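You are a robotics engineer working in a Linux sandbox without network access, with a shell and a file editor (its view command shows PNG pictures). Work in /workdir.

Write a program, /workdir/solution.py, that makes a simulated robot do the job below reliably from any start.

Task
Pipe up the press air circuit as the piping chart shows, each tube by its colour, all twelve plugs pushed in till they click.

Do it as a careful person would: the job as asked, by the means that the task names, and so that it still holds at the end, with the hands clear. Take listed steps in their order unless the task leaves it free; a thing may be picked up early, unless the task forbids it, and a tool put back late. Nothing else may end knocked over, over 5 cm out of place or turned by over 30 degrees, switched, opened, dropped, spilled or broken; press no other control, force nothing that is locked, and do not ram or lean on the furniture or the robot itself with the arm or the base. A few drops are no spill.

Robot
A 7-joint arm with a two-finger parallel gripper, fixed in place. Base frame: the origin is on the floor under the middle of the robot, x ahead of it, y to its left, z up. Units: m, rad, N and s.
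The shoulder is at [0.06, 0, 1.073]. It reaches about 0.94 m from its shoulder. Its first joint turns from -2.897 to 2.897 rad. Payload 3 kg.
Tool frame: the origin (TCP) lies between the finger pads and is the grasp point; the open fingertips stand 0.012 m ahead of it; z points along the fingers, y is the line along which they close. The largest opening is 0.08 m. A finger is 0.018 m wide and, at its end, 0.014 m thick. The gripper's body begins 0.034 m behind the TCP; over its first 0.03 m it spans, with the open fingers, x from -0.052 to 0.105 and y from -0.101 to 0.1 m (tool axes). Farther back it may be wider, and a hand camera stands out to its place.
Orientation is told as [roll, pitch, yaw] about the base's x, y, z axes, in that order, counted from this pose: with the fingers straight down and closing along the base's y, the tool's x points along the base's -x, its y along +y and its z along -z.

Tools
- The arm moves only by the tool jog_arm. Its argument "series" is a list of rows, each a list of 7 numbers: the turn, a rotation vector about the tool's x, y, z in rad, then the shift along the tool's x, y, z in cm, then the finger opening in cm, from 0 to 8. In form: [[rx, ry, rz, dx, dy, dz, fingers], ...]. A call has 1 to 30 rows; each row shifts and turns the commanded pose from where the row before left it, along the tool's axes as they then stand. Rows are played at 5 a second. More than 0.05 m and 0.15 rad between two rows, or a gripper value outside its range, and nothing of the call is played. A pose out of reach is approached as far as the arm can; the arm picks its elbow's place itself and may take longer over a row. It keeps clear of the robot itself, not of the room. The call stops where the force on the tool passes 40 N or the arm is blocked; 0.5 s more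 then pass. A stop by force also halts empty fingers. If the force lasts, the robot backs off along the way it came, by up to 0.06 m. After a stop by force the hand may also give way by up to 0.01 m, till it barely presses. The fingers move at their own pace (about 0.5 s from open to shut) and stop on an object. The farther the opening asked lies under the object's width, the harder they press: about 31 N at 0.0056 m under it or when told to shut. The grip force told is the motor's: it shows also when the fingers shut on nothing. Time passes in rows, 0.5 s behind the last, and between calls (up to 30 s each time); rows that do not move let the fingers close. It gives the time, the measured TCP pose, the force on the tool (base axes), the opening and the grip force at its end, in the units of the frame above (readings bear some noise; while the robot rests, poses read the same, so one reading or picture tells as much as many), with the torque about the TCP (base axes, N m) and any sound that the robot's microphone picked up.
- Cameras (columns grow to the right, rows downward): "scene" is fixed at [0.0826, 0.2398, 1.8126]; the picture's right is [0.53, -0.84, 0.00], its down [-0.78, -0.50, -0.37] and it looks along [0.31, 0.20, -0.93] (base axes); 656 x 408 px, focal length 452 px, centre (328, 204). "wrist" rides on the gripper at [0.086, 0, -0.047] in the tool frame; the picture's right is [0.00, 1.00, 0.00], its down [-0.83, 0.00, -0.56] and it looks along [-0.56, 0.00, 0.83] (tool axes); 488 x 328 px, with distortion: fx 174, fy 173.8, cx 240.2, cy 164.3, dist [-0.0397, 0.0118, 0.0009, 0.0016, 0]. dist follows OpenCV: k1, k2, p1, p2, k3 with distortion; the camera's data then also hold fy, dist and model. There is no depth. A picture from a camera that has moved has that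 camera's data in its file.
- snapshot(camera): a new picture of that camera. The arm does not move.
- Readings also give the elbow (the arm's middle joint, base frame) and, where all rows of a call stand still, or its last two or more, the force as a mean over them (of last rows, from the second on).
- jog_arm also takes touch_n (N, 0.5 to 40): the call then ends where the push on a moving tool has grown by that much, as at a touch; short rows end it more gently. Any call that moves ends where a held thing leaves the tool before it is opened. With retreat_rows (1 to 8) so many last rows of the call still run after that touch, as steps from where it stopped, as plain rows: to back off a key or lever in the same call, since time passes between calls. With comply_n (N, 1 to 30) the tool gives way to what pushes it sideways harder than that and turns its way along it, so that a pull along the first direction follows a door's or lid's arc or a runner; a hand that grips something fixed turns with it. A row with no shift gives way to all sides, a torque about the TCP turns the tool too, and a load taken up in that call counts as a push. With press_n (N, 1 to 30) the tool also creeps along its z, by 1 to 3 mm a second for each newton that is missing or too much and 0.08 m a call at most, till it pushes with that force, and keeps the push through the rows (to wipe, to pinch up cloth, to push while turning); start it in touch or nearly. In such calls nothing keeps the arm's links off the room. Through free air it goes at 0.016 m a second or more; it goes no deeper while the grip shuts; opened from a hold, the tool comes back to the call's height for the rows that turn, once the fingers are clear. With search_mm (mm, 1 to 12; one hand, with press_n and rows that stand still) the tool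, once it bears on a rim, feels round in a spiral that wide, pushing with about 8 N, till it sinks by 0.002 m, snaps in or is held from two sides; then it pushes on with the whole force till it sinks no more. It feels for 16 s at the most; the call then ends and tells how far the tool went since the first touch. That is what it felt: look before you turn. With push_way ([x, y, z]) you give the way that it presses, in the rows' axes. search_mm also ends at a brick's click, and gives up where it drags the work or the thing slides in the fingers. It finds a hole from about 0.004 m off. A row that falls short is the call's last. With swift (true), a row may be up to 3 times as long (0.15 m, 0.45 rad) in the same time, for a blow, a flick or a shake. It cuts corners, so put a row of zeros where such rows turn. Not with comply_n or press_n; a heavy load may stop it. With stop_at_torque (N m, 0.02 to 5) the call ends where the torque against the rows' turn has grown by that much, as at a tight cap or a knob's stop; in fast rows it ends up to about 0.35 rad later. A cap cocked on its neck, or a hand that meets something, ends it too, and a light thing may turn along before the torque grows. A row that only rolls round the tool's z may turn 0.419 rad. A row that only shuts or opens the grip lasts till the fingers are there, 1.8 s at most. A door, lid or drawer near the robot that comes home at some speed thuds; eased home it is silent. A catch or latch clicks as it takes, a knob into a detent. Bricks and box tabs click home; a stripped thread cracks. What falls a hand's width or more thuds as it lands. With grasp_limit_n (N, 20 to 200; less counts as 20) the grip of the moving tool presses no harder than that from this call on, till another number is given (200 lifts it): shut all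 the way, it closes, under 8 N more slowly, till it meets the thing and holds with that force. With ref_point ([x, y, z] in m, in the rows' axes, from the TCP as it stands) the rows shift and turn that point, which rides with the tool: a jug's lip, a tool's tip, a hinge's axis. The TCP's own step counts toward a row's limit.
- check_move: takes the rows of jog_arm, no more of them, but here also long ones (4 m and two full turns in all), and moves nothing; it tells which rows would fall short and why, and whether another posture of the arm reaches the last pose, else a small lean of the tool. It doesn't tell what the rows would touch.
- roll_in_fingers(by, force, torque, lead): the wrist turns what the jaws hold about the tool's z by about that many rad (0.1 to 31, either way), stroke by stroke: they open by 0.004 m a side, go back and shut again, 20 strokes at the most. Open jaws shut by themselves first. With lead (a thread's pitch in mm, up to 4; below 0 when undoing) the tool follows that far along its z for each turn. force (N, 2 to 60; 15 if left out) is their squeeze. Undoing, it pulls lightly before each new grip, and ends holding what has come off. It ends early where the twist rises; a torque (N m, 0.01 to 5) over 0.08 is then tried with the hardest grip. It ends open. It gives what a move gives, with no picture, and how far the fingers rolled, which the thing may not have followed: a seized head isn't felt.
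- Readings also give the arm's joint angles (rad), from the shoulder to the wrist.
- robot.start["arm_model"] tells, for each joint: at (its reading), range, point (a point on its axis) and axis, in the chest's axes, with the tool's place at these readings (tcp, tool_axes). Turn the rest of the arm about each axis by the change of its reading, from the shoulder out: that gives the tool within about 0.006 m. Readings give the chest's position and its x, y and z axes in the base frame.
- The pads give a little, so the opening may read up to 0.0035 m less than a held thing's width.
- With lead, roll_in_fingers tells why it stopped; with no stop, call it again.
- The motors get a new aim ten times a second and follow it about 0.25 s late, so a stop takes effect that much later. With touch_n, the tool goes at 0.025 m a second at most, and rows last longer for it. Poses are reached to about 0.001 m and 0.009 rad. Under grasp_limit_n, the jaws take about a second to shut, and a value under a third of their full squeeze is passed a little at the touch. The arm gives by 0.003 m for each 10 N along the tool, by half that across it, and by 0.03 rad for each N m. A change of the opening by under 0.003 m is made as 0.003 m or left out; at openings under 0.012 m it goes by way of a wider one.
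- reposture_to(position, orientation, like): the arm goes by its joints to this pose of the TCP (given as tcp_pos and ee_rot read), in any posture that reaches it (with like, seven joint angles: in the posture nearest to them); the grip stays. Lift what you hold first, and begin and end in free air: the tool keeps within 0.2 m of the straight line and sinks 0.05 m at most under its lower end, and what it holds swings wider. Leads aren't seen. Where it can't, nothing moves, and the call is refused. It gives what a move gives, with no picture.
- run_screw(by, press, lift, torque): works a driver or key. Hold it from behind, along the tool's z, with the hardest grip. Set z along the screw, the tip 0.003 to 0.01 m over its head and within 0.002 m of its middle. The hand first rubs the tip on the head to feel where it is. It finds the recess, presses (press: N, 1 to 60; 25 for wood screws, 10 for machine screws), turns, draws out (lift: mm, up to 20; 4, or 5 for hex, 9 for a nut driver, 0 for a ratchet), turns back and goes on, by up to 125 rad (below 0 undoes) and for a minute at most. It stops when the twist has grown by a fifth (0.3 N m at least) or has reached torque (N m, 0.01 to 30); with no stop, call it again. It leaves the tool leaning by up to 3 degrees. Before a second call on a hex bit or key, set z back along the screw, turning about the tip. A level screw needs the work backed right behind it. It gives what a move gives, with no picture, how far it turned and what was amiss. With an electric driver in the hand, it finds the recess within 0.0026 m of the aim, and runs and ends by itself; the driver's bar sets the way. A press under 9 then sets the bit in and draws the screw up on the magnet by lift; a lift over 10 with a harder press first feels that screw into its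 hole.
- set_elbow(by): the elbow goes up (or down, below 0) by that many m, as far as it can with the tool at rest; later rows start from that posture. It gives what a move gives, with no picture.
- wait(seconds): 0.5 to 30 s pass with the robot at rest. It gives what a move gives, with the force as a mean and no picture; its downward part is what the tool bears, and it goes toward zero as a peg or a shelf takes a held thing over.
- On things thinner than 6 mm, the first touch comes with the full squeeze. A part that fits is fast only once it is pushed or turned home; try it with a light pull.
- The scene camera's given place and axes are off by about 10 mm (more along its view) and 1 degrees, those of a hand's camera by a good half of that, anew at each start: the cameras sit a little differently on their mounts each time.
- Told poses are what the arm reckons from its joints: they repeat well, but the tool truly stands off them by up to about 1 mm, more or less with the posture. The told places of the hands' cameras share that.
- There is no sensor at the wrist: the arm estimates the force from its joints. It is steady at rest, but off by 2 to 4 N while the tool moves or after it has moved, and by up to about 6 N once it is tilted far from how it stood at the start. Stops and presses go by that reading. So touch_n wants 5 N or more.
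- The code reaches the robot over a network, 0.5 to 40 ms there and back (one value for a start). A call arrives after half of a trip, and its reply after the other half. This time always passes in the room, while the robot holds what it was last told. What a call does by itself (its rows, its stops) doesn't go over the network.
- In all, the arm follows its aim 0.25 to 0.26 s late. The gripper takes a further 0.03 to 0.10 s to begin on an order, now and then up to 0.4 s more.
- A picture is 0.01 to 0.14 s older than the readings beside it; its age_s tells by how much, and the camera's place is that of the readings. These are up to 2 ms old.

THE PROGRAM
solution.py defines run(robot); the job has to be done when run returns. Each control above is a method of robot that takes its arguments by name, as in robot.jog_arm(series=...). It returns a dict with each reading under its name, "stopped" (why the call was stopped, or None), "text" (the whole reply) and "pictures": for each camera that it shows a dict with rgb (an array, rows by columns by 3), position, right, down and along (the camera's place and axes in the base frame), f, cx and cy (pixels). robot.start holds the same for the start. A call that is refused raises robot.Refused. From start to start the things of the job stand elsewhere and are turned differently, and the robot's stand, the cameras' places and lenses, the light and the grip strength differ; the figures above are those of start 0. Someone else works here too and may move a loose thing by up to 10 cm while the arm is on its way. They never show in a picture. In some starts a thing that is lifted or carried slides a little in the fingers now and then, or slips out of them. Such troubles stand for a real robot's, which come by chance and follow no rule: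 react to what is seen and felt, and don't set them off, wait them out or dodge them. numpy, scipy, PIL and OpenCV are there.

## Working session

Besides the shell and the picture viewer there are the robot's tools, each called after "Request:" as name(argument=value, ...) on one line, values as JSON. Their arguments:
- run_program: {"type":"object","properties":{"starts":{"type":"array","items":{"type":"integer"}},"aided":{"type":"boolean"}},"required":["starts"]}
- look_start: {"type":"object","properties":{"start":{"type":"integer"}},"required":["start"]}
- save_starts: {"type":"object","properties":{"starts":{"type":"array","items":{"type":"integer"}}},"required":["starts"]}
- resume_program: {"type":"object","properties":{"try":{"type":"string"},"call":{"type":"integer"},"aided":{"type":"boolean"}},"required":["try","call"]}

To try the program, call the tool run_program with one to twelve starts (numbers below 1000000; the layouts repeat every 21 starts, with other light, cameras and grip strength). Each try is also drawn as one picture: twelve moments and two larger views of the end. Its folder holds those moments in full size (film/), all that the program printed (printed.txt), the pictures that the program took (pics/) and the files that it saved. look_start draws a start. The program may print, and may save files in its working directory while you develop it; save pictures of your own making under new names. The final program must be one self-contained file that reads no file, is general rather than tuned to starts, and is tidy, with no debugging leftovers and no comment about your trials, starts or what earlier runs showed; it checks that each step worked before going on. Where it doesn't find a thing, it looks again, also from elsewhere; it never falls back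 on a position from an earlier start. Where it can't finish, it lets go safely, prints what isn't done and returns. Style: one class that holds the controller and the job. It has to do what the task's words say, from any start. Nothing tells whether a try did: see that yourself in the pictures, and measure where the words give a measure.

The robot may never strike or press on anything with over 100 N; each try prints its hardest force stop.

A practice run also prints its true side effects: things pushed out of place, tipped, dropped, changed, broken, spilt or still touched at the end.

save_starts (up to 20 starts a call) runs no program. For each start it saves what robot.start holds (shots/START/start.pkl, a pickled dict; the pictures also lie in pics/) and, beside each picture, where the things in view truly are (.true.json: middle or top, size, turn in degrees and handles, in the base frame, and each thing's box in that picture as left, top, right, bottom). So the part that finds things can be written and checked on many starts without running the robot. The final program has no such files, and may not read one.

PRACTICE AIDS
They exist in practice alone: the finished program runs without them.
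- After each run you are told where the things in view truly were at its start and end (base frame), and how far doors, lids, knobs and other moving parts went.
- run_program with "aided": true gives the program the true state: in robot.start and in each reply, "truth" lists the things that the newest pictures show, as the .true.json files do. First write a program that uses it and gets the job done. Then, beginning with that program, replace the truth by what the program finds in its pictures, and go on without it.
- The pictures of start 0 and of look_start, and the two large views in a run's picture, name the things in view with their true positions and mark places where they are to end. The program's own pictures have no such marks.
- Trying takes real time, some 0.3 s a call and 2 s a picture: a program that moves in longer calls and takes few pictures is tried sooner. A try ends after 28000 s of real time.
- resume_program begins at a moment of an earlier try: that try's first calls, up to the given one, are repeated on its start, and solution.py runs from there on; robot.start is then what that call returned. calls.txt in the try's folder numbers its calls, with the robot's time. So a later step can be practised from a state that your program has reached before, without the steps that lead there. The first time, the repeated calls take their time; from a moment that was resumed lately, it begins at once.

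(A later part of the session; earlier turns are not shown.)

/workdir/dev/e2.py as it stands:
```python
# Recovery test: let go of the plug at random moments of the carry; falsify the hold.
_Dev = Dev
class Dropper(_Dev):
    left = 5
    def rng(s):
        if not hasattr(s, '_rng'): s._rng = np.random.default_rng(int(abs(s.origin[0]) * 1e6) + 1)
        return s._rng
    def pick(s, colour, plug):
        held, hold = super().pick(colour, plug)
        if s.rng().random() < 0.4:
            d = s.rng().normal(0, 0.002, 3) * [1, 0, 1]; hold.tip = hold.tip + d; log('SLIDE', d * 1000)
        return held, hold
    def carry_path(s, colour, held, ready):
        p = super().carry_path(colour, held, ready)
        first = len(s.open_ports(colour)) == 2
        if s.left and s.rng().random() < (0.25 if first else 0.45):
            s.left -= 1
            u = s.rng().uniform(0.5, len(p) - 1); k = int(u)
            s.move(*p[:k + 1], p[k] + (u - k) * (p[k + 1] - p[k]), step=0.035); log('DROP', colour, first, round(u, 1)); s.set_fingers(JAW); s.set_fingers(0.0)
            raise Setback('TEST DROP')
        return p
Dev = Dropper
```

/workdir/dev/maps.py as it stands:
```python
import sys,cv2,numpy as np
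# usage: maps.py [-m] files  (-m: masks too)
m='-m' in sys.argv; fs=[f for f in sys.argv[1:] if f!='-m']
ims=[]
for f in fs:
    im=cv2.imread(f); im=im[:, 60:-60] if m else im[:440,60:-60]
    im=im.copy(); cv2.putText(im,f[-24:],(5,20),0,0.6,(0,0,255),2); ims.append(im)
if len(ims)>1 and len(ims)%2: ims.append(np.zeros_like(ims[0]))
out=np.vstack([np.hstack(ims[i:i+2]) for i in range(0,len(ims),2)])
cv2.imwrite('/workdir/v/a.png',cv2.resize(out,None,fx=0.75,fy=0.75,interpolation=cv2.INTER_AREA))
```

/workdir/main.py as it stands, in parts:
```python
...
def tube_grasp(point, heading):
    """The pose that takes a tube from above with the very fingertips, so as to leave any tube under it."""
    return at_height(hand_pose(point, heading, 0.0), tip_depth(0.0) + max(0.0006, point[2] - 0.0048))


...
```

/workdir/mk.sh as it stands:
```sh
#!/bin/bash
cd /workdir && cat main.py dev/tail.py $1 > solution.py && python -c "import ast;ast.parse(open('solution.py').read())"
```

View /workdir/v/a.png

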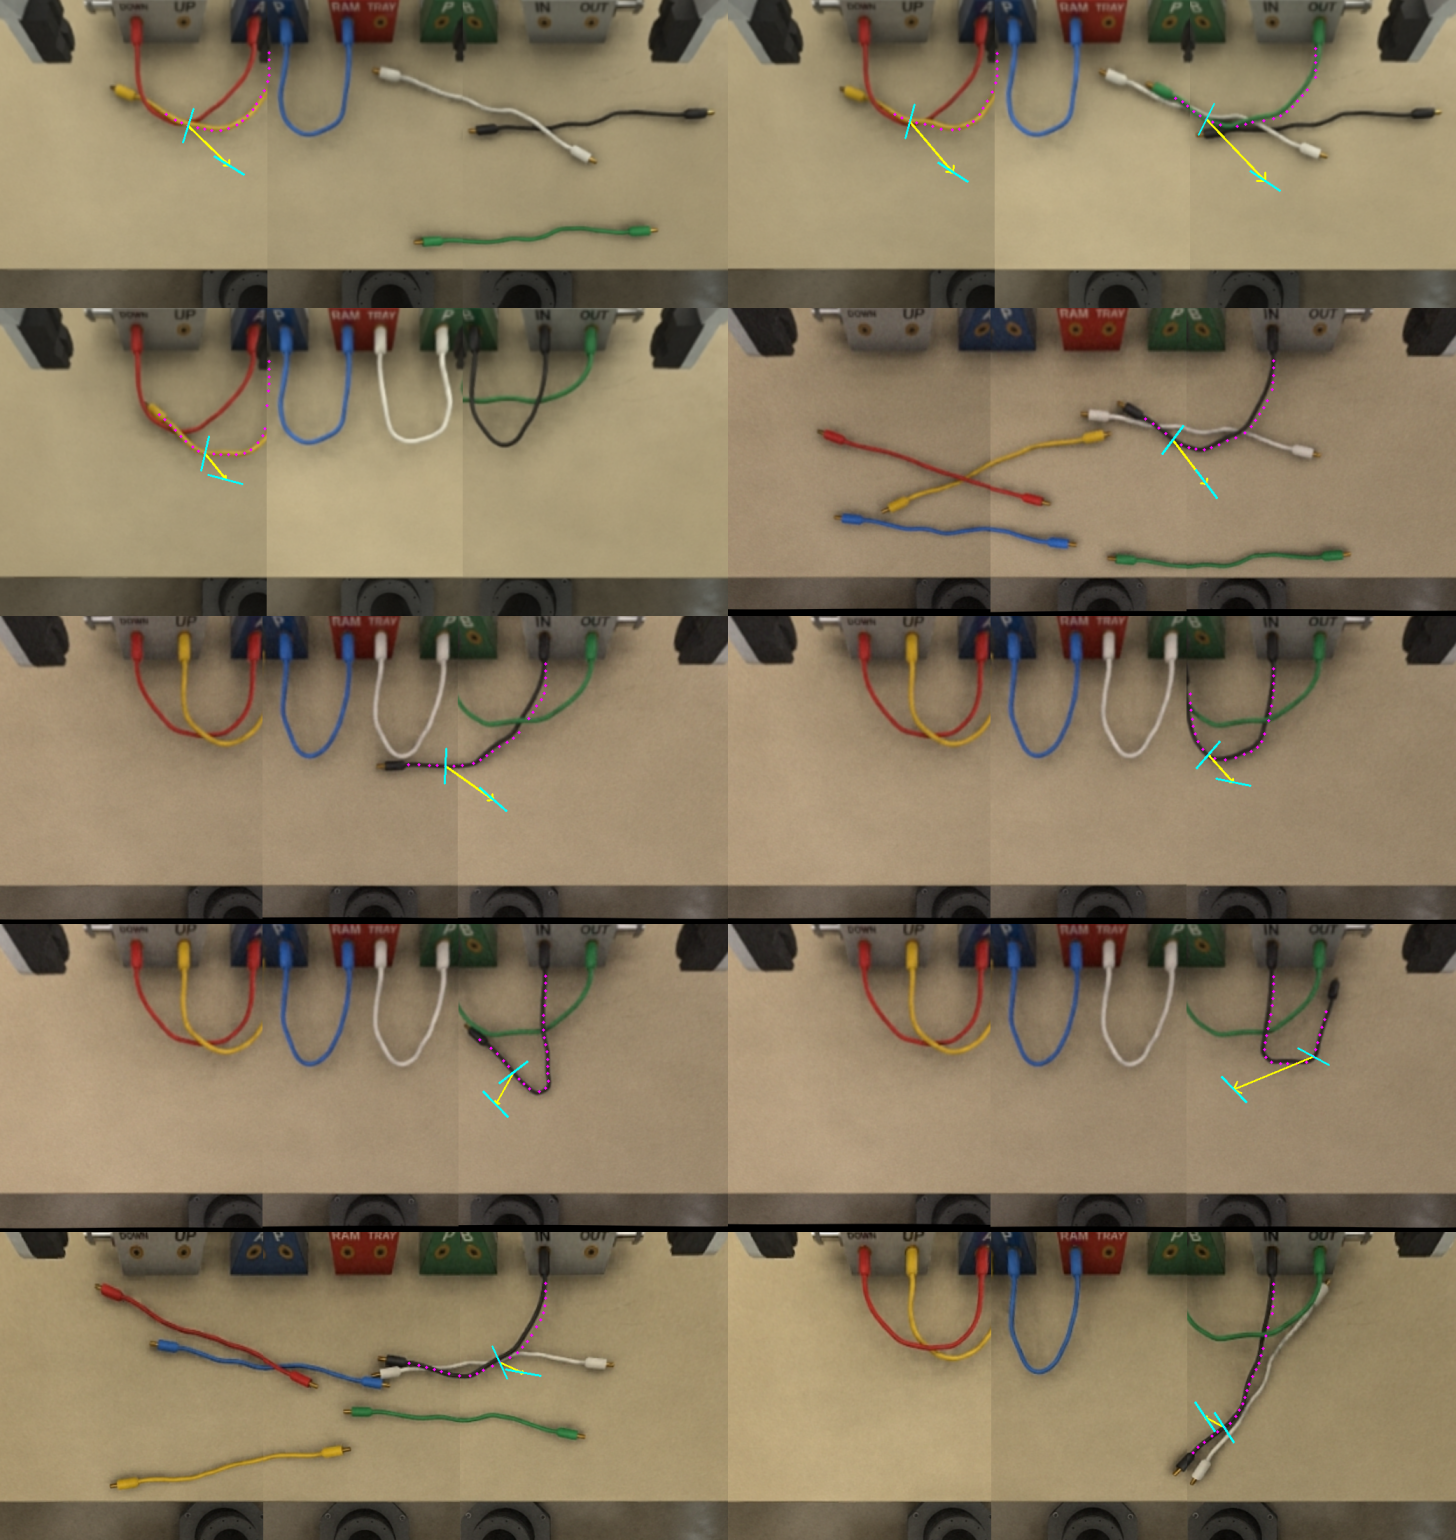

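```bash
cd /workdir && cat > dev/res.sh <<'E'
#!/bin/bash
# usage: res.sh RUN CALL NCLICKS
cd /workdir
cat > dev/e3.py <<F
RESUME = '/workdir/runs/$1/state_$(printf %04d $2).pkl'
_Dev = Dev
class Early(_Dev):
    clicks = ${3:-1}
    def survey(s):
        super().survey()
        if s.clicks <= 0 or s.robot.n > 260: raise SystemExit
    def note_click(s, port):
        super().note_click(port); s.clicks -= 1
    def run(s):
        try: super().run()
        except SystemExit: pass
Dev = Early
F
ls runs/$1/state_$(printf %04d $2).pkl && ./mk.sh dev/e3.py
E
chmod +x dev/res.sh; dev/res.sh 024_start1 257 1; ls runs/024_start3/state_0{12,70}* runs/024_start10/state_011* runs/024_start1/state_041*
```

```text
runs/024_start1/state_0257.pkl
runs/024_start1/state_0417.pkl
runs/024_start10/state_0110.pkl
runs/024_start3/state_0122.pkl
runs/024_start3/state_0706.pkl
```

Request:
resume_program(try="024_start1", call=257)

```text
start 1: the program ran to its end; ended at 482 s after 57 calls; force stops 0; side effects: none; picture: runs/025_start1/film.png
truly, at the start (base frame, m): yellow air tube middle [0.482, 0.428, 0.744]; yellow plug middle [0.52, 0.577, 0.747], turned 165.0 degrees; yellow plug middle [0.444, 0.279, 0.747], turned -14.0 degrees; blue air tube middle [0.409, 0.323, 0.744]; blue plug middle [0.439, 0.474, 0.747], turned -11.0 degrees; blue plug middle [0.379, 0.173, 0.747], turned 168.0 degrees; red air tube middle [0.507, 0.264, 0.744]; red plug middle [0.553, 0.41, 0.747], turned 162.0 degrees; red plug middle [0.46, 0.118, 0.747], turned -17.0 degrees; green air tube middle [0.402, -0.135, 0.744]; green plug middle [0.394, 0.019, 0.747], turned 3.0 degrees; green plug middle [0.409, -0.288, 0.747], turned -178.0 degrees; black air tube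 middle [0.567, -0.214, 0.744]; black plug middle [0.553, -0.061, 0.747], turned 7.0 degrees; black plug middle [0.576, -0.367, 0.747], turned -179.0 degrees; white air tube middle [0.583, -0.067, 0.747]
truly, at the end (base frame, m): yellow air tube middle [0.593, 0.312, 0.772]; yellow plug middle [0.671, 0.245, 0.776], turned 83.0 degrees; yellow plug middle [0.671, 0.37, 0.776], turned 87.0 degrees; blue air tube middle [0.59, 0.175, 0.77]; blue plug middle [0.671, 0.131, 0.776], turned -79.0 degrees; blue plug middle [0.67, 0.209, 0.776], turned -72.0 degrees; red air tube middle [0.595, 0.361, 0.769]; red plug middle [0.671, 0.281, 0.776], turned 85.0 degrees; red plug middle [0.67, 0.429, 0.776], turned 92.0 degrees; green air tube middle [0.402, -0.135, 0.744]; green plug middle [0.394, 0.019, 0.747], turned 3.0 degrees; green plug middle [0.409, -0.288, 0.747], turned -178.0 degrees; black air tube middle [0.567, -0.214, 0.744]; black plug middle [0.553, -0.061, 0.747], turned 7.0 degrees; black plug middle [0.576, -0.367, 0.747], turned -179.0 degrees; white air tube middle [0.583, -0.067, 0.747]
seated 6 calls 57 t 482 cpu 4 laying the yellow tube where its plugs are free
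```

```bash
cd /workdir && dev/res.sh 024_start3 122 1
```

```text
runs/024_start3/state_0122.pkl
```

Request:
resume_program(try="024_start3", call=122)

```text
start 3: the program ran to its end; ended at 268 s after 59 calls; force stops 0; side effects: none; picture: runs/026_start3/film.png
truly, at the start (base frame, m): yellow air tube middle [0.257, 0.539, 0.744]; yellow plug middle [0.116, 0.599, 0.747], turned -110.0 degrees; yellow plug middle [0.391, 0.465, 0.747], turned 56.0 degrees; blue air tube middle [0.153, 0.513, 0.744]; blue plug middle [0.057, 0.633, 0.747], turned 39.0 degrees; blue plug middle [0.248, 0.392, 0.747], turned -142.0 degrees; red air tube middle [0.193, 0.597, 0.748]; red plug middle [0.122, 0.734, 0.747], turned 25.0 degrees; red plug middle [0.265, 0.461, 0.747], turned -150.0 degrees; green air tube middle [0.404, 0.211, 0.744]; green plug middle [0.295, 0.319, 0.747], turned 46.0 degrees; green plug middle [0.513, 0.103, 0.747], turned -136.0 degrees; black air tube middle [0.49, 0.278, 0.744]; black plug middle [0.386, 0.391, 0.747], turned 43.0 degrees; black plug middle [0.593, 0.165, 0.747], turned -138.0 degrees; white air tube middle [0.556, 0.37, 0.744]
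truly, at the end (base frame, m): yellow air tube middle [0.257, 0.539, 0.744]; yellow plug middle [0.116, 0.599, 0.747], turned -110.0 degrees; yellow plug middle [0.391, 0.465, 0.747], turned 56.0 degrees; blue air tube middle [0.153, 0.513, 0.744]; blue plug middle [0.057, 0.633, 0.747], turned 39.0 degrees; blue plug middle [0.248, 0.392, 0.747], turned -142.0 degrees; red air tube middle [0.193, 0.597, 0.748]; red plug middle [0.122, 0.734, 0.747], turned 25.0 degrees; red plug middle [0.265, 0.461, 0.747], turned -150.0 degrees; green air tube middle [0.398, 0.207, 0.744]; green plug middle [0.291, 0.317, 0.747], turned 40.0 degrees; green plug middle [0.512, 0.105, 0.747], turned -130.0 degrees; black air tube middle [0.56, 0.347, 0.767]; black plug middle [0.651, 0.368, 0.776], turned 126.0 degrees; black plug middle [0.588, 0.431, 0.775], turned 146.0 degrees; white air tube middle [0.497, 0.366, 0.744]
seated 2 calls 59 t 268 cpu 5 laying the black tube where its plugs are free
```

```bash
cd /workdir && dev/res.sh 024_start10 110 1
```

```text
runs/024_start10/state_0110.pkl
```

Request:
resume_program(try="024_start10", call=110)

```text
start 10: the program ran to its end; ended at 259 s after 59 calls; force stops 0; side effects: none; picture: runs/027_start10/film.png
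truly, at the start (base frame, m): yellow air tube middle [0.178, 0.462, 0.744]; yellow plug middle [0.054, 0.552, 0.747], turned -127.0 degrees; yellow plug middle [0.302, 0.371, 0.747], turned 54.0 degrees; blue air tube middle [0.321, 0.526, 0.744]; blue plug middle [0.233, 0.651, 0.747], turned 35.0 degrees; blue plug middle [0.409, 0.4, 0.747], turned -147.0 degrees; red air tube middle [0.287, 0.618, 0.745]; red plug middle [0.232, 0.761, 0.747], turned -158.0 degrees; red plug middle [0.34, 0.474, 0.747], turned 2.0 degrees; green air tube middle [0.464, 0.273, 0.744]; green plug middle [0.362, 0.388, 0.747], turned 45.0 degrees; green plug middle [0.555, 0.15, 0.747], turned -161.0 degrees; black air tube middle [0.552, 0.201, 0.748]; black plug middle [0.4, 0.22, 0.747], turned -92.0 degrees; black plug middle [0.704, 0.176, 0.747], turned 76.0 degrees; white air tube middle [0.595, 0.328, 0.744]
truly, at the end (base frame, m): yellow air tube middle [0.178, 0.462, 0.744]; yellow plug middle [0.054, 0.552, 0.747], turned -127.0 degrees; yellow plug middle [0.302, 0.371, 0.747], turned 54.0 degrees; blue air tube middle [0.321, 0.525, 0.744]; blue plug middle [0.233, 0.651, 0.747], turned 35.0 degrees; blue plug middle [0.409, 0.4, 0.747], turned -145.0 degrees; red air tube middle [0.287, 0.618, 0.745]; red plug middle [0.232, 0.761, 0.747], turned -158.0 degrees; red plug middle [0.34, 0.474, 0.747], turned 3.0 degrees; green air tube middle [0.464, 0.274, 0.744]; green plug middle [0.363, 0.389, 0.747], turned 43.0 degrees; green plug middle [0.556, 0.151, 0.747], turned -146.0 degrees; black air tube middle [0.594, 0.311, 0.77]; black plug middle [0.686, 0.332, 0.776], turned -41.0 degrees; black plug middle [0.623, 0.396, 0.776], turned -40.0 degrees; white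 air tube middle [0.567, 0.205, 0.746]
seated 2 calls 59 t 259 cpu 4 laying the black tube where its plugs are free
```

```bash
cd /workdir && grep -h "LOCATE\|WIDTH\|LOWER" runs/025_start1/log.txt runs/026_start3/log.txt runs/027_start10/log.txt | cut -c1-160; python dev/maps.py $(for d in 025_start1 026_start3 027_start10; do ls runs/$d/map_*.png | head -2; done)
```

```text
[  12  413.7] LOCATE yellow [-114.82  264.74   10.48] [-119.31  267.04   22.  ]
[  14  417.7] LOWER [-119.3  267.    29.2   62.8    0.     0. ] [-0.4  0.1 -0.4  0.1 -0.1 -0.1] [-1.2  0.3 -0.6] 
[  15  419.0] WIDTH 0.0063
[  17  425.1] LOWER [-189.4  199.5   19.7  142.2    0.     0. ] [ 0.4 -0.3 -0.5  0.1 -0.4 -0.2] [-1.  -0.5  0.4] 
[  33  453.0] LOWER [-243.5  278.3   14.9  117.3   18.9    0. ] [-0.5  0.2  0.2 -0.2  0.2  0. ] [-1.5 -1.  -0.6] 
[  12  199.0] LOCATE black [-128.05 -114.5     6.23] [-127.59 -114.86    5.67]
[  15  204.5] LOWER [-127.6 -114.9   12.9   52.2    0.     0. ] [ 0.2  0.3  4.8 -0.   0.2 -0.3] [ 1.6 -1.7  3.2] stopped in row 6: the force on the tool changed
[  16  205.8] WIDTH 0.0054
[  18  211.8] LOWER [-194.1 -163.2   15.4  126.4    0.     0. ] [-0.2 -0.2  0.4  0.1 -0.1 -0.1] [ 1.6 -0.6  2. ] 
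[  34  238.2] LOWER [-242.4 -112.4   14.9  122.3   18.9    0. ] [ 0.2 -0.3 -0.7 -0.2 -0.2 -0.1] [-0.8 -1.8  2.7] 
[  12  188.2] LOCATE black [-135.22  -92.61    5.  ] [-138.65  -91.3     8.73]
[  14  192.2] LOWER [-138.7  -91.3   15.9   69.2    0.     0. ] [ 0.1  0.8  0.2  0.  -0.   0. ] [-0.  -0.4  1.3] 
[  15  193.5] WIDTH 0.0053
[  18  200.9] LOWER [-222.1 -181.7   14.6  138.3    0.     0. ] [ 0.2 -0.4  2.   0.1 -0.3 -0.1] [-2.3 -0.9  8.2] 
[  34  229.3] LOWER [-278.7 -158.3   14.9  146.1   18.9    0. ] [-0.8  0.5 -0.1 -0.3 -0.3  0. ] [-1.5 -0.4 -0.1] 
```

View /workdir/v/a.png

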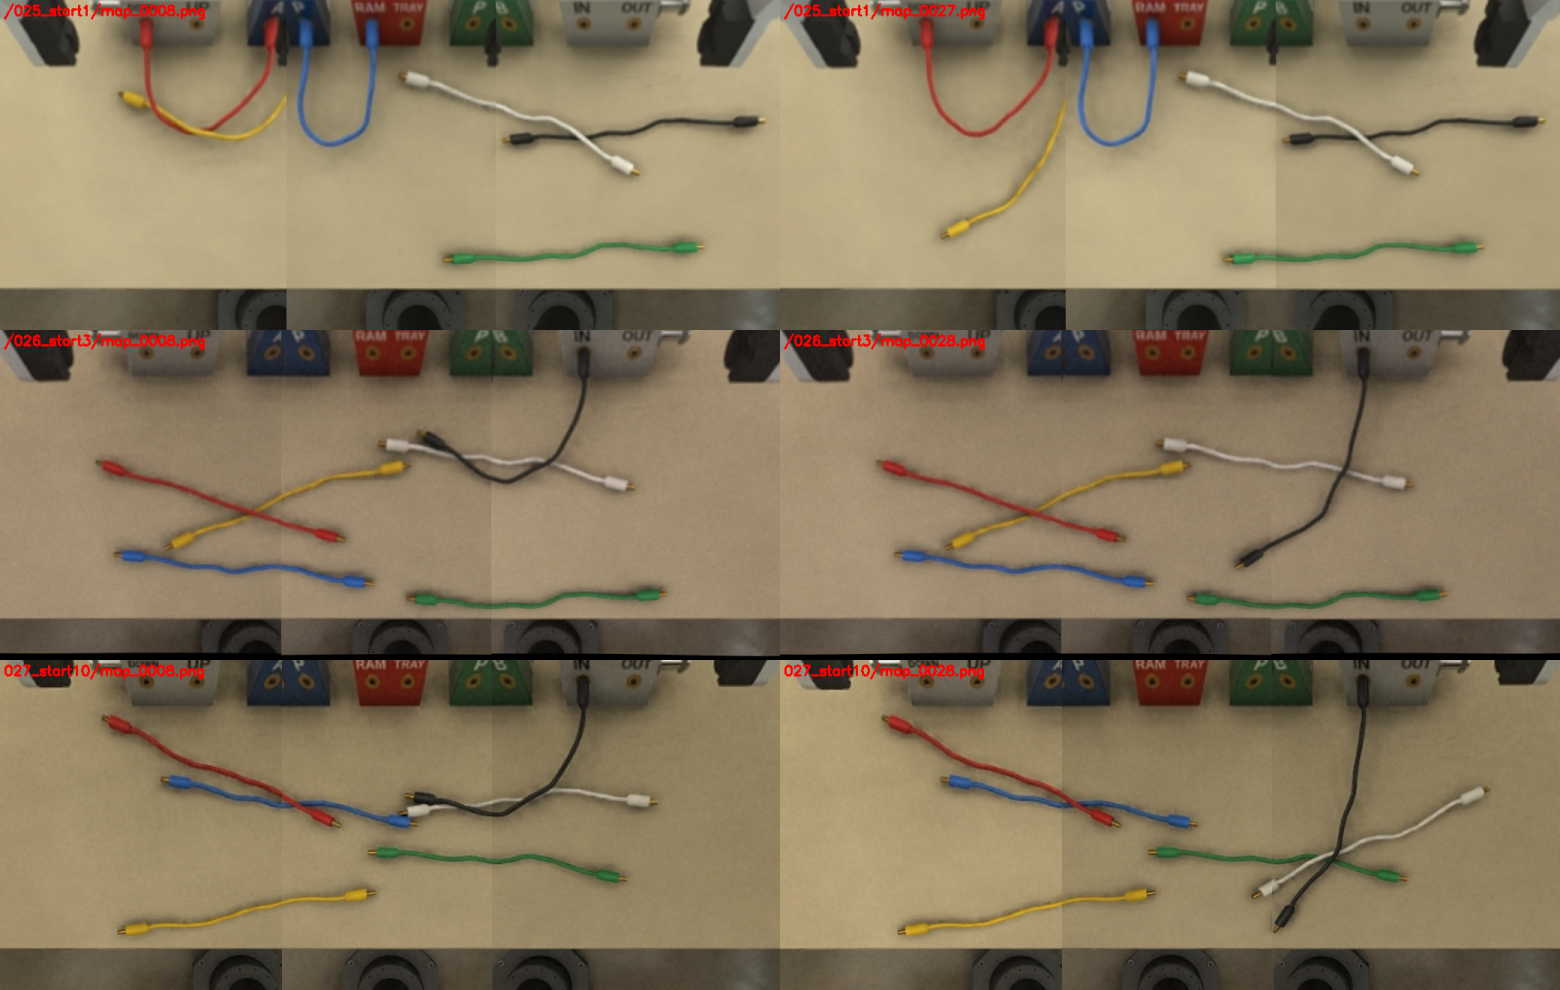

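```bash
cd /workdir && sed -i 's/point\[2\] - 0.0048/point[2] - 0.0042/' main.py && ./mk.sh dev/e2.py
```

```text
(no output)
```

Request:
run_program(starts=[1,3,10,11,12,13,14,15])

```text
start 1: the program ran to its end; ended at 962 s after 645 calls; force stops 0; side effects: none; picture: runs/028_start1/film.png
truly, at the start (base frame, m): yellow air tube middle [0.482, 0.428, 0.744]; yellow plug middle [0.52, 0.577, 0.747], turned 165.0 degrees; yellow plug middle [0.444, 0.279, 0.747], turned -14.0 degrees; blue air tube middle [0.409, 0.323, 0.744]; blue plug middle [0.439, 0.474, 0.747], turned -11.0 degrees; blue plug middle [0.379, 0.173, 0.747], turned 168.0 degrees; red air tube middle [0.507, 0.264, 0.744]; red plug middle [0.553, 0.41, 0.747], turned 162.0 degrees; red plug middle [0.46, 0.118, 0.747], turned -17.0 degrees; green air tube middle [0.402, -0.135, 0.744]; green plug middle [0.394, 0.019, 0.747], turned 3.0 degrees; green plug middle [0.409, -0.288, 0.747], turned -178.0 degrees; black air tube middle [0.567, -0.214, 0.744]; black plug middle [0.553, -0.061, 0.747], turned 7.0 degrees; black plug middle [0.576, -0.367, 0.747], turned -179.0 degrees; white air tube middle [0.583, -0.067, 0.747]
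truly, at the end (base frame, m): yellow air tube middle [0.592, 0.312, 0.771]; yellow plug middle [0.67, 0.37, 0.776], turned -89.0 degrees; yellow plug middle [0.671, 0.245, 0.776], turned 174.0 degrees; blue air tube middle [0.59, 0.175, 0.767]; blue plug middle [0.671, 0.131, 0.776], turned -83.0 degrees; blue plug middle [0.671, 0.209, 0.775], turned -131.0 degrees; red air tube middle [0.595, 0.361, 0.769]; red plug middle [0.671, 0.281, 0.776], turned -85.0 degrees; red plug middle [0.67, 0.43, 0.776], turned -39.0 degrees; green air tube middle [0.602, -0.114, 0.772]; green plug middle [0.671, -0.025, 0.776], turned -85.0 degrees; green plug middle [0.67, -0.209, 0.776], turned 131.0 degrees; black air tube middle [0.59, -0.101, 0.767]; black plug middle [0.671, -0.061, 0.776], turned -96.0 degrees; black plug middle [0.671, -0.15, 0.776], turned -145.0 degrees; white air tube middle [0.589, 0.054, 0.768]
seated 12 calls 645 t 962 cpu 35 TEST DROP; looking again|laying the white tube where its plugs are free|TEST DROP; looking again|laying the white tube where its plugs are free|laying the white tube where its plugs are free|TEST DROP; looking again|TEST DROP; looking again

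start 3: the program ran to its end; ended at 1106 s after 755 calls; force stops 0; side effects: none; picture: runs/028_start3/film.png
truly, at the start (base frame, m): yellow air tube middle [0.257, 0.539, 0.744]; yellow plug middle [0.116, 0.599, 0.747], turned -110.0 degrees; yellow plug middle [0.391, 0.465, 0.747], turned 56.0 degrees; blue air tube middle [0.153, 0.513, 0.744]; blue plug middle [0.057, 0.633, 0.747], turned 39.0 degrees; blue plug middle [0.248, 0.392, 0.747], turned -142.0 degrees; red air tube middle [0.193, 0.597, 0.748]; red plug middle [0.122, 0.734, 0.747], turned 25.0 degrees; red plug middle [0.265, 0.461, 0.747], turned -150.0 degrees; green air tube middle [0.404, 0.211, 0.744]; green plug middle [0.295, 0.319, 0.747], turned 46.0 degrees; green plug middle [0.513, 0.103, 0.747], turned -136.0 degrees; black air tube middle [0.49, 0.278, 0.744]; black plug middle [0.386, 0.391, 0.747], turned 43.0 degrees; black plug middle [0.593, 0.165, 0.747], turned -138.0 degrees; white air tube middle [0.556, 0.37, 0.744]
truly, at the end (base frame, m): yellow air tube middle [0.268, 0.641, 0.772]; yellow plug middle [0.283, 0.736, 0.776], turned -44.0 degrees; yellow plug middle [0.371, 0.648, 0.776], turned 163.0 degrees; blue air tube middle [0.364, 0.541, 0.768]; blue plug middle [0.452, 0.566, 0.776], turned -22.0 degrees; blue plug middle [0.397, 0.623, 0.776], turned 139.0 degrees; red air tube middle [0.241, 0.671, 0.769]; red plug middle [0.345, 0.673, 0.776], turned -47.0 degrees; red plug middle [0.241, 0.778, 0.775], turned -44.0 degrees; green air tube middle [0.576, 0.345, 0.773]; green plug middle [0.693, 0.326, 0.776], turned -49.0 degrees; green plug middle [0.563, 0.457, 0.776], turned -159.0 degrees; black air tube middle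 [0.559, 0.347, 0.767]; black plug middle [0.651, 0.368, 0.776], turned 106.0 degrees; black plug middle [0.588, 0.431, 0.776], turned 132.0 degrees; white air tube middle [0.448, 0.456, 0.769]
seated 12 calls 755 t 1106 cpu 41 drawing the white tube away from the blocks|TEST DROP; looking again|laying the red tube where its plugs are free|laying the red tube where its plugs are free|laying the red tube where its plugs are free|TEST DROP; looking again|laying the yellow tube where its plugs are free|TEST DROP; looking again|laying the yellow tube where its plugs are free|TEST DROP; looking again|TEST DROP; looking again|laying the blue tube where its plugs are free

start 10: the program ran to its end; ended at 863 s after 576 calls; force stops 0; side effects: none; picture: runs/028_start10/film.png
truly, at the start (base frame, m): yellow air tube middle [0.178, 0.462, 0.744]; yellow plug middle [0.054, 0.552, 0.747], turned -127.0 degrees; yellow plug middle [0.302, 0.371, 0.747], turned 54.0 degrees; blue air tube middle [0.321, 0.526, 0.744]; blue plug middle [0.233, 0.651, 0.747], turned 35.0 degrees; blue plug middle [0.409, 0.4, 0.747], turned -147.0 degrees; red air tube middle [0.287, 0.618, 0.745]; red plug middle [0.232, 0.761, 0.747], turned -158.0 degrees; red plug middle [0.34, 0.474, 0.747], turned 2.0 degrees; green air tube middle [0.464, 0.273, 0.744]; green plug middle [0.362, 0.388, 0.747], turned 45.0 degrees; green plug middle [0.555, 0.15, 0.747], turned -161.0 degrees; black air tube middle [0.552, 0.201, 0.748]; black plug middle [0.4, 0.22, 0.747], turned -92.0 degrees; black plug middle [0.704, 0.176, 0.747], turned 76.0 degrees; white air tube middle [0.595, 0.328, 0.744]
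truly, at the end (base frame, m): yellow air tube middle [0.304, 0.605, 0.769]; yellow plug middle [0.319, 0.701, 0.776], turned -43.0 degrees; yellow plug middle [0.407, 0.612, 0.776], turned -113.0 degrees; blue air tube middle [0.405, 0.497, 0.775]; blue plug middle [0.488, 0.531, 0.776], turned 138.0 degrees; blue plug middle [0.432, 0.586, 0.776], turned 137.0 degrees; red air tube middle [0.279, 0.634, 0.775]; red plug middle [0.382, 0.638, 0.776], turned 138.0 degrees; red plug middle [0.276, 0.743, 0.776], turned 135.0 degrees; green air tube middle [0.612, 0.31, 0.773]; green plug middle [0.728, 0.291, 0.776], turned -47.0 degrees; green plug middle [0.598, 0.421, 0.776], turned -44.0 degrees; black air tube middle [0.595, 0.311, 0.768]; black plug middle [0.624, 0.397, 0.776], turned 134.0 degrees; black plug middle [0.687, 0.333, 0.776], turned 137.0 degrees; white air tube middle [0.483, 0.421, 0.767]
seated 12 calls 576 t 863 cpu 36 drawing the white tube away from the blocks|TEST DROP; looking again|TEST DROP; looking again|TEST DROP; looking again|TEST DROP; looking again|TEST DROP; looking again|laying the red tube where its plugs are free

start 11: the program ran to its end; ended at 1045 s after 697 calls; force stops 0; side effects: none; picture: runs/028_start11/film.png
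truly, at the start (base frame, m): yellow air tube middle [0.217, 0.524, 0.744]; yellow plug middle [0.109, 0.634, 0.747], turned -137.0 degrees; yellow plug middle [0.325, 0.415, 0.747], turned 45.0 degrees; blue air tube middle [0.274, 0.685, 0.744]; blue plug middle [0.17, 0.798, 0.747], turned 46.0 degrees; blue plug middle [0.378, 0.572, 0.747], turned -139.0 degrees; red air tube middle [0.278, 0.603, 0.744]; red plug middle [0.206, 0.739, 0.747], turned 31.0 degrees; red plug middle [0.342, 0.464, 0.747], turned -157.0 degrees; green air tube middle [0.521, 0.341, 0.744]; green plug middle [0.417, 0.454, 0.747], turned 43.0 degrees; green plug middle [0.625, 0.228, 0.747], turned -138.0 degrees; black air tube middle [0.516, 0.229, 0.744]; black plug middle [0.402, 0.332, 0.747], turned 48.0 degrees; black plug middle [0.63, 0.126, 0.747], turned -133.0 degrees; white air tube middle [0.643, 0.283, 0.744]
truly, at the end (base frame, m): yellow air tube middle [0.341, 0.639, 0.771]; yellow plug middle [0.354, 0.736, 0.776], turned -45.0 degrees; yellow plug middle [0.442, 0.647, 0.776], turned -92.0 degrees; blue air tube middle [0.434, 0.541, 0.77]; blue plug middle [0.523, 0.566, 0.776], turned 131.0 degrees; blue plug middle [0.468, 0.622, 0.776], turned 134.0 degrees; red air tube middle [0.306, 0.678, 0.768]; red plug middle [0.417, 0.673, 0.776], turned 129.0 degrees; red plug middle [0.311, 0.778, 0.776], turned 136.0 degrees; green air tube middle [0.648, 0.346, 0.772]; green plug middle [0.634, 0.457, 0.776], turned -43.0 degrees; green plug middle [0.764, 0.327, 0.776], turned -85.0 degrees; black air tube middle [0.63, 0.347, 0.766]; black plug middle [0.722, 0.368, 0.776], turned -35.0 degrees; black plug middle [0.659, 0.431, 0.776], turned -155.0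 degrees; white air tube middle [0.518, 0.455, 0.768]
seated 12 calls 697 t 1045 cpu 43 drawing the blue tube away from the blocks|TEST DROP; looking again|laying the black tube where its plugs are free|TEST DROP; looking again|TEST DROP; looking again|laying the blue tube where its plugs are free|TEST DROP; looking again|laying the blue tube where its plugs are free|laying the blue tube where its plugs are free|laying the red tube where its plugs are free|laying the red tube where its plugs are free|laying the red tube where its plugs are free|TEST DROP; looking again|laying the yellow tube where its plugs are free

start 12: the program ran to its end; ended at 866 s after 577 calls; force stops 0; side effects: none; picture: runs/028_start12/film.png
truly, at the start (base frame, m): yellow air tube middle [0.166, 0.618, 0.744]; yellow plug middle [0.098, 0.756, 0.747], turned 27.0 degrees; yellow plug middle [0.241, 0.484, 0.747], turned -152.0 degrees; blue air tube middle [0.283, 0.521, 0.744]; blue plug middle [0.221, 0.661, 0.747], turned 20.0 degrees; blue plug middle [0.36, 0.388, 0.747], turned -147.0 degrees; red air tube middle [0.392, 0.636, 0.744]; red plug middle [0.278, 0.739, 0.747], turned -133.0 degrees; red plug middle [0.506, 0.534, 0.747], turned 48.0 degrees; green air tube middle [0.512, 0.327, 0.744]; green plug middle [0.444, 0.465, 0.747], turned 26.0 degrees; green plug middle [0.578, 0.188, 0.747], turned -159.0 degrees; black air tube middle [0.653, 0.214, 0.745]; black plug middle [0.517, 0.285, 0.747], turned 45.0 degrees; black plug middle [0.792, 0.149, 0.747], turned -114.0 degrees; white air tube middle [0.582, 0.254, 0.747]
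truly, at the end (base frame, m): yellow air tube middle [0.34, 0.64, 0.772]; yellow plug middle [0.443, 0.648, 0.776], turned 131.0 degrees; yellow plug middle [0.354, 0.736, 0.776], turned 134.0 degrees; blue air tube middle [0.434, 0.541, 0.769]; blue plug middle [0.468, 0.622, 0.776], turned -45.0 degrees; blue plug middle [0.523, 0.567, 0.776], turned -99.0 degrees; red air tube middle [0.312, 0.672, 0.77]; red plug middle [0.416, 0.673, 0.776], turned -46.0 degrees; red plug middle [0.312, 0.779, 0.776], turned -44.0 degrees; green air tube middle [0.651, 0.341, 0.775]; green plug middle [0.764, 0.327, 0.776], turned 140.0 degrees; green plug middle [0.633, 0.456, 0.776], turned -29.0 degrees; black air tube middle [0.63, 0.346, 0.768]; black plug middle [0.658, 0.431, 0.776], turned -39.0 degrees; black plug middle [0.722, 0.369, 0.776], turned -59.0 degrees; white air tube middle [0.518, 0.455, 0.77]
seated 12 calls 577 t 866 cpu 34 drawing the red tube away from the blocks|TEST DROP; looking again|laying the white tube where its plugs are free|TEST DROP; looking again|TEST DROP; looking again|TEST DROP; looking again|TEST DROP; looking again

start 13: the program ran to its end; ended at 873 s after 579 calls; force stops 0; side effects: none; picture: runs/028_start13/film.png
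truly, at the start (base frame, m): yellow air tube middle [0.179, 0.497, 0.744]; yellow plug middle [0.097, 0.627, 0.747], turned -150.0 degrees; yellow plug middle [0.263, 0.368, 0.747], turned 36.0 degrees; blue air tube middle [0.332, 0.356, 0.744]; blue plug middle [0.228, 0.469, 0.747], turned 45.0 degrees; blue plug middle [0.431, 0.238, 0.747], turned -143.0 degrees; red air tube middle [0.289, 0.409, 0.747]; red plug middle [0.234, 0.552, 0.747], turned 19.0 degrees; red plug middle [0.338, 0.263, 0.747], turned -160.0 degrees; green air tube middle [0.662, 0.037, 0.744]; green plug middle [0.597, 0.176, 0.747], turned 25.0 degrees; green plug middle [0.727, -0.103, 0.747], turned -156.0 degrees; black air tube middle [0.514, 0.312, 0.746]; black plug middle [0.4, 0.414, 0.747], turned -133.0 degrees; black plug middle [0.636, 0.218, 0.747], turned 41.0 degrees; white air tube middle [0.63, 0.21, 0.744]
truly, at the end (base frame, m): yellow air tube middle [0.34, 0.498, 0.773]; yellow plug middle [0.443, 0.506, 0.776], turned 134.0 degrees; yellow plug middle [0.354, 0.594, 0.776], turned 133.0 degrees; blue air tube middle [0.434, 0.399, 0.768]; blue plug middle [0.467, 0.48, 0.776], turned -46.0 degrees; blue plug middle [0.523, 0.426, 0.775], turned -117.0 degrees; red air tube middle [0.314, 0.529, 0.771]; red plug middle [0.417, 0.532, 0.776], turned -48.0 degrees; red plug middle [0.312, 0.637, 0.776], turned -42.0 degrees; green air tube middle [0.651, 0.2, 0.775]; green plug middle [0.763, 0.184, 0.776], turned -48.0 degrees; green plug middle [0.634, 0.315, 0.776], turned -43.0 degrees; black air tube middle [0.631, 0.205, 0.769]; black plug middle [0.722, 0.227, 0.776], turned 133.0 degrees; black plug middle [0.659, 0.29, 0.776], turned 133.0 degrees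; white air tube middle [0.519, 0.314, 0.769]
seated 12 calls 579 t 873 cpu 33 drawing the black tube away from the blocks|drawing the white tube away from the blocks|TEST DROP; looking again|TEST DROP; looking again|TEST DROP; looking again|laying the white tube where its plugs are free

start 14: the program ran to its end; ended at 928 s after 640 calls; force stops 0; side effects: none; picture: runs/028_start14/film.png
truly, at the start (base frame, m): yellow air tube middle [0.207, 0.617, 0.744]; yellow plug middle [0.082, 0.706, 0.747], turned -127.0 degrees; yellow plug middle [0.332, 0.528, 0.747], turned 55.0 degrees; blue air tube middle [0.294, 0.465, 0.744]; blue plug middle [0.155, 0.531, 0.747], turned 65.0 degrees; blue plug middle [0.432, 0.399, 0.747], turned -116.0 degrees; red air tube middle [0.344, 0.542, 0.744]; red plug middle [0.228, 0.643, 0.747], turned -132.0 degrees; red plug middle [0.46, 0.441, 0.747], turned 49.0 degrees; green air tube middle [0.528, 0.164, 0.744]; green plug middle [0.425, 0.278, 0.747], turned 43.0 degrees; green plug middle [0.631, 0.05, 0.747], turned -139.0 degrees; black air tube middle [0.576, 0.226, 0.744]; black plug middle [0.488, 0.352, 0.747], turned 35.0 degrees; black plug middle [0.664, 0.1, 0.747], turned -146.0 degrees; white air tube middle [0.636, 0.245, 0.744]
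truly, at the end (base frame, m): yellow air tube middle [0.375, 0.605, 0.771]; yellow plug middle [0.478, 0.613, 0.776], turned 131.0 degrees; yellow plug middle [0.389, 0.7, 0.776], turned 135.0 degrees; blue air tube middle [0.469, 0.506, 0.768]; blue plug middle [0.503, 0.587, 0.776], turned -45.0 degrees; blue plug middle [0.558, 0.532, 0.776], turned -134.0 degrees; red air tube middle [0.343, 0.641, 0.767]; red plug middle [0.347, 0.743, 0.776], turned -29.0 degrees; red plug middle [0.452, 0.638, 0.776], turned -159.0 degrees; green air tube middle [0.682, 0.31, 0.771]; green plug middle [0.799, 0.291, 0.776], turned -44.0 degrees; green plug middle [0.669, 0.421, 0.775], turned -163.0 degrees; black air tube middle [0.665, 0.311, 0.765]; black plug middle [0.694, 0.396, 0.775], turned -27.0 degrees; black plug middle [0.757, 0.333, 0.776], turned 157.0 degrees; white air tube middle [0.554, 0.42, 0.769]
seated 12 calls 640 t 928 cpu 31 laying the red tube where its plugs are free|laying the yellow tube where its plugs are free|TEST DROP; looking again|laying the blue tube where its plugs are free|the green plug did not go into tray cylinder OUT; putting it back

start 15: the program ran to its end; ended at 1240 s after 825 calls; force stops 1, the hardest at 41 N; side effects: none; picture: runs/028_start15/film.png
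truly, at the start (base frame, m): yellow air tube middle [0.175, 0.536, 0.744]; yellow plug middle [0.073, 0.65, 0.747], turned -139.0 degrees; yellow plug middle [0.277, 0.421, 0.747], turned 42.0 degrees; blue air tube middle [0.344, 0.578, 0.745]; blue plug middle [0.2, 0.633, 0.747], turned -110.0 degrees; blue plug middle [0.486, 0.52, 0.747], turned 54.0 degrees; red air tube middle [0.422, 0.57, 0.744]; red plug middle [0.336, 0.697, 0.747], turned -147.0 degrees; red plug middle [0.508, 0.442, 0.747], turned 35.0 degrees; green air tube middle [0.546, 0.171, 0.744]; green plug middle [0.447, 0.288, 0.747], turned 44.0 degrees; green plug middle [0.64, 0.049, 0.747], turned -146.0 degrees; black air tube middle [0.698, 0.286, 0.744]; black plug middle [0.607, 0.41, 0.747], turned 37.0 degrees; black plug middle [0.788, 0.163, 0.747], turned -145.0 degrees; white air tube middle [0.496, 0.285, 0.744]
truly, at the end (base frame, m): yellow air tube middle [0.34, 0.639, 0.768]; yellow plug middle [0.442, 0.648, 0.776], turned -28.0 degrees; yellow plug middle [0.354, 0.736, 0.776], turned 154.0 degrees; blue air tube middle [0.435, 0.54, 0.768]; blue plug middle [0.523, 0.566, 0.776], turned -42.0 degrees; blue plug middle [0.468, 0.622, 0.776], turned -48.0 degrees; red air tube middle [0.314, 0.67, 0.774]; red plug middle [0.311, 0.778, 0.775], turned 142.0 degrees; red plug middle [0.417, 0.674, 0.776], turned 131.0 degrees; green air tube middle [0.65, 0.342, 0.774]; green plug middle [0.634, 0.457, 0.776], turned 135.0 degrees; green plug middle [0.763, 0.326, 0.776], turned 132.0 degrees; black air tube middle [0.63, 0.346, 0.768]; black plug middle [0.659, 0.432, 0.776], turned -44.0 degrees; black plug middle [0.722, 0.368, 0.776], turned -120.0 degrees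; white air tube middle [0.52, 0.456, 0.767]
seated 12 calls 825 t 1240 cpu 44 drawing the red tube away from the blocks|TEST DROP; looking again|laying the black tube where its plugs are free|laying the black tube where its plugs are free|laying the black tube where its plugs are free|TEST DROP; looking again|the green plug did not go into tray cylinder OUT; putting it back|TEST DROP; looking again|TEST DROP; looking again|TEST DROP; looking again|drawing the red tube away from the blocks|laying the red tube where its plugs are free
```

```bash
cd /workdir && for s in 14 15; do echo == $s; n=$(grep -n "did not go into" runs/028_start$s/log.txt | cut -d: -f1); sed -n "$((n-32)),$((n+3))p" runs/028_start$s/log.txt | cut -c1-150 | awk 'NR<14 || NR>30'; done; grep -n -B4 -A2 STOPPED runs/028_start15/log.txt | cut -c1-330; grep -h SLIDE runs/028_*/log.txt | wc -l
```

```text
== 14
[ 493  707.6] FIT [-298.03 -379.14    7.  ] [267.53   0.  ] 233 truth 
[ 495  711.9] LOWER [-297.2 -361.    14.9  -92.5   18.9    0. ] [ 0.5 -0.2  0.1 -0.2  0.1 -0.2] [ 1.3 -0.1 -1.4] 
[ 496  713.2] HELD [-296.8 -361.2   15.   -92.1   19.    -0.2] [-25.92  -0.    17.35] 19.0 0.0128 25.9 Q [ 1.19  1.05 -0.91  2.1   1.21  0.45  0.29]
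[ 496  713.2] SLIDE [ 2.2  -0.    0.71]
[ 496  713.2] LAY green -0.32 [ 0.01 30.  ]
[ 498  721.3] INSERT [ -28.3 -320.    45.4    0.    19.     0. ] [-12.9  -1.8   0.4  -0.3  -0.1   0.2] [-1.3 -0.9  0.7] 0.0128 Q [ 0.78  1.06 -0.56  1
[ 500  724.0]  tap [3.38 1.3 ] depth -0.89 [3.   0.41] [-0.03 -0.17  0.11] [-7.5  2.3  2.1] 0.0128
[ 502  726.6]  tap [0.88 0.14] depth -0.39 [ 1.09 -1.19] [ 0.12 -0.29  0.22] [-6.6  1.3 -1.4] 0.0128
[ 504  729.3]  tap [0.21 0.95] depth -0.39 [0.1  0.11] [ 0.04 -0.29  0.16] [-11.4   0.9   2.2] 0.0128
[ 506  732.0]  tap [ 0.07 -0.8 ] depth -0.18 [ 0.17 -1.99] [ 0.04 -0.23  0.16] [-10.7   1.    0.9] 0.0128
[ 508  734.7]  tap [ 0.45 -2.38] depth 0.17 [ 0.39 -3.49] [ 0.02 -0.29  0.11] [-4.8  2.5 -1.2] 0.0128
[ 510  737.4]  tap [-0.22  0.11] depth -0.25 [-0.04 -0.89] [ 0.17 -0.34  0.22] [-10.5   4.5   1.2] 0.0128
[ 512  740.0]  tap [0.38 2.54] depth -0.18 [0.17 2.11] [ 0.06 -0.29  0.22] [-11.    4.2   1.4] 0.0128
[ 551  790.6]  tap [ 0.3  -7.86] depth 2.08 [ 0.46 -7.19] [ 0.08 -0.29  0.11] [-10.8   1.6   0.9] 0.0128
[ 551  790.6] INSERTED False False
[ 551  790.6] SAY the green plug did not go into tray cylinder OUT; putting it back
[ 555  801.8] LOWER [-296.8 -361.2   18.   -92.1   19.    -0.2] [ 0.  -0.8  0.4 -0.2  0.1  0. ] [1.4 1.4 0.3] 
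[ 559  811.8] POSTURE [ 1.36  0.9  -1.16  2.22  1.    0.58  0.38] [ 0.78 -0.05  0.01  2.05 -0.    1.14  0.01] [-199.9   -0.6  360.    -0.2   -0.    -0
[ 559  811.8] SURVEY [ 0.78 -0.05  0.01  2.05 -0.    1.14  0.01]
== 15
[ 279  415.5] FIT [-293.01 -436.8     7.  ] [261.61   0.  ] 249 truth 
[ 281  420.0] LOWER [-290.4 -418.8   14.9  -98.4   18.9    0. ] [ 0.3 -0.9  0.7  0.1 -0.2  0. ] [0.8 1.3 4.6] 
[ 282  421.3] HELD [-289.8 -419.8   15.6  -98.4   18.7    0.1] [-25.15  -0.    17.61] 18.7 0.0126 34.7 Q [ 0.93  0.86 -0.69  2.12  0.68  0.29  0.73]
[ 282  421.3] SLIDE [-0.19 -0.    1.61]
[ 282  421.3] LAY green -0.32 [ 0.01 30.  ]
[ 284  429.6] INSERT [ -30.2 -320.    46.1    0.    18.7    0. ] [-14.2   0.4  -2.7  -0.   -0.3   0. ] [ 0.1  1.3 -0.7] 0.0126 Q [ 0.59  0.91 -0.19  1
[ 288  433.7]  tap [3.  1.3] depth 1.08 [2.44 0.63] [-0.    0.06  0.  ] [-8.7 -0.2  3.2] 0.0126
[ 290  436.3]  tap [ 0.56 -0.08] depth 1.37 [ 0.18 -0.87] [-0.12  0.06  0.  ] [-8.3  0.5  0.2] 0.0126
[ 292  438.9]  tap [ 0.43 -1.5 ] depth 1.72 [ 0.11 -2.37] [-0.06 -0.    0.  ] [-6.6 -1.1  1.9] 0.0126
[ 294  441.6]  tap [0.36 1.33] depth 1.58 [-0.32  0.33] [-0. -0.  0.] [-8.7 -0.4  1.9] 0.0126
[ 296  444.2]  tap [-0.17 -0.31] depth 1.65 [-0.25 -0.97] [-0.   -0.06  0.  ] [-9.1 -0.2  2. ] 0.0126
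[ 298  446.9]  tap [ 0.23 -3.26] depth 2.15 [-0.17 -3.47] [0.05 0.06 0.  ] [-11.1   1.    2.9] 0.0126
[ 300  449.5]  tap [0.35 2.12] depth 1.58 [0.11 1.43] [-0.12 -0.    0.  ] [-9.5  0.6  0.5] 0.0126
[ 339  499.2]  tap [-0.29 -7.87] depth 4.34 [-0.24 -6.67] [0.05 0.06 0.  ] [-6.1  1.1  3.9] 0.0126
[ 339  499.2] INSERTED False False
[ 339  499.2] SAY the green plug did not go into tray cylinder OUT; putting it back
[ 343  510.7] LOWER [-289.8 -419.8   18.6  -98.4   18.7    0.1] [-0.5 -0.1  0.3 -0.2 -0.2  0. ] [ 0.3 -0.4  1.8] 
[ 347  520.7] POSTURE [ 1.15  0.67 -0.97  2.21  0.55  0.46  0.77] [ 0.96 -0.04 -0.07  2.05 -0.01  1.14  0.1 ] [-199.6    1.2  359.2    0.2    0.1   -0
[ 349  524.0] GAP 10 black 0.0
357-[ 783 1191.7]  tap [-0.33 -0.23] depth -2.76 [-0.1  -0.46] [-0.24 -0.4  -0.38] [-11.   -2.7   2.8] 0.013
358-[ 785 1194.4]  tap [-0.25 -1.76] depth -2.97 [ 0.67 -2.46] [-0.09 -0.29 -0.27] [-9.7 -2.1  2. ] 0.013
359-[ 787 1197.0]  tap [-0.73 -0.94] depth -3.11 [-0.32 -1.16] [-0.24 -0.4  -0.38] [-10.   -3.9   2. ] 0.013
360-[ 792 1201.9]  tap [-1.01  1.07] depth 2.26 [0.54 0.84] [ 0.08 -0.23 -0.27] [-6.9  1.7  3.4] 0.013
361:[ 801 1213.3] STOPPED stopped in row 2: the force on the tool passed its limit at 41 N (the readings are from after the stop); the commanded pose is now the measured one
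362-[ 802 1214.0]  PUSH False 34.7 (-10.8 0.1 0.0|9) (-9.7 0.1 0.2|12) (-9.6 0.1 0.2|14) (-8.6 0.1 0.5|18) (-8.3 0.1 0.5|21) (-7.2 0.1 0.3|25) (-6.5 0.2 0.5|27) (-6.2 0.3 0.5|30) (-6.0 0.3 0.6|4) (-6.0 0.3 0.6|5)
363-[ 805 1218.4] WIDTH 0.005
69
```

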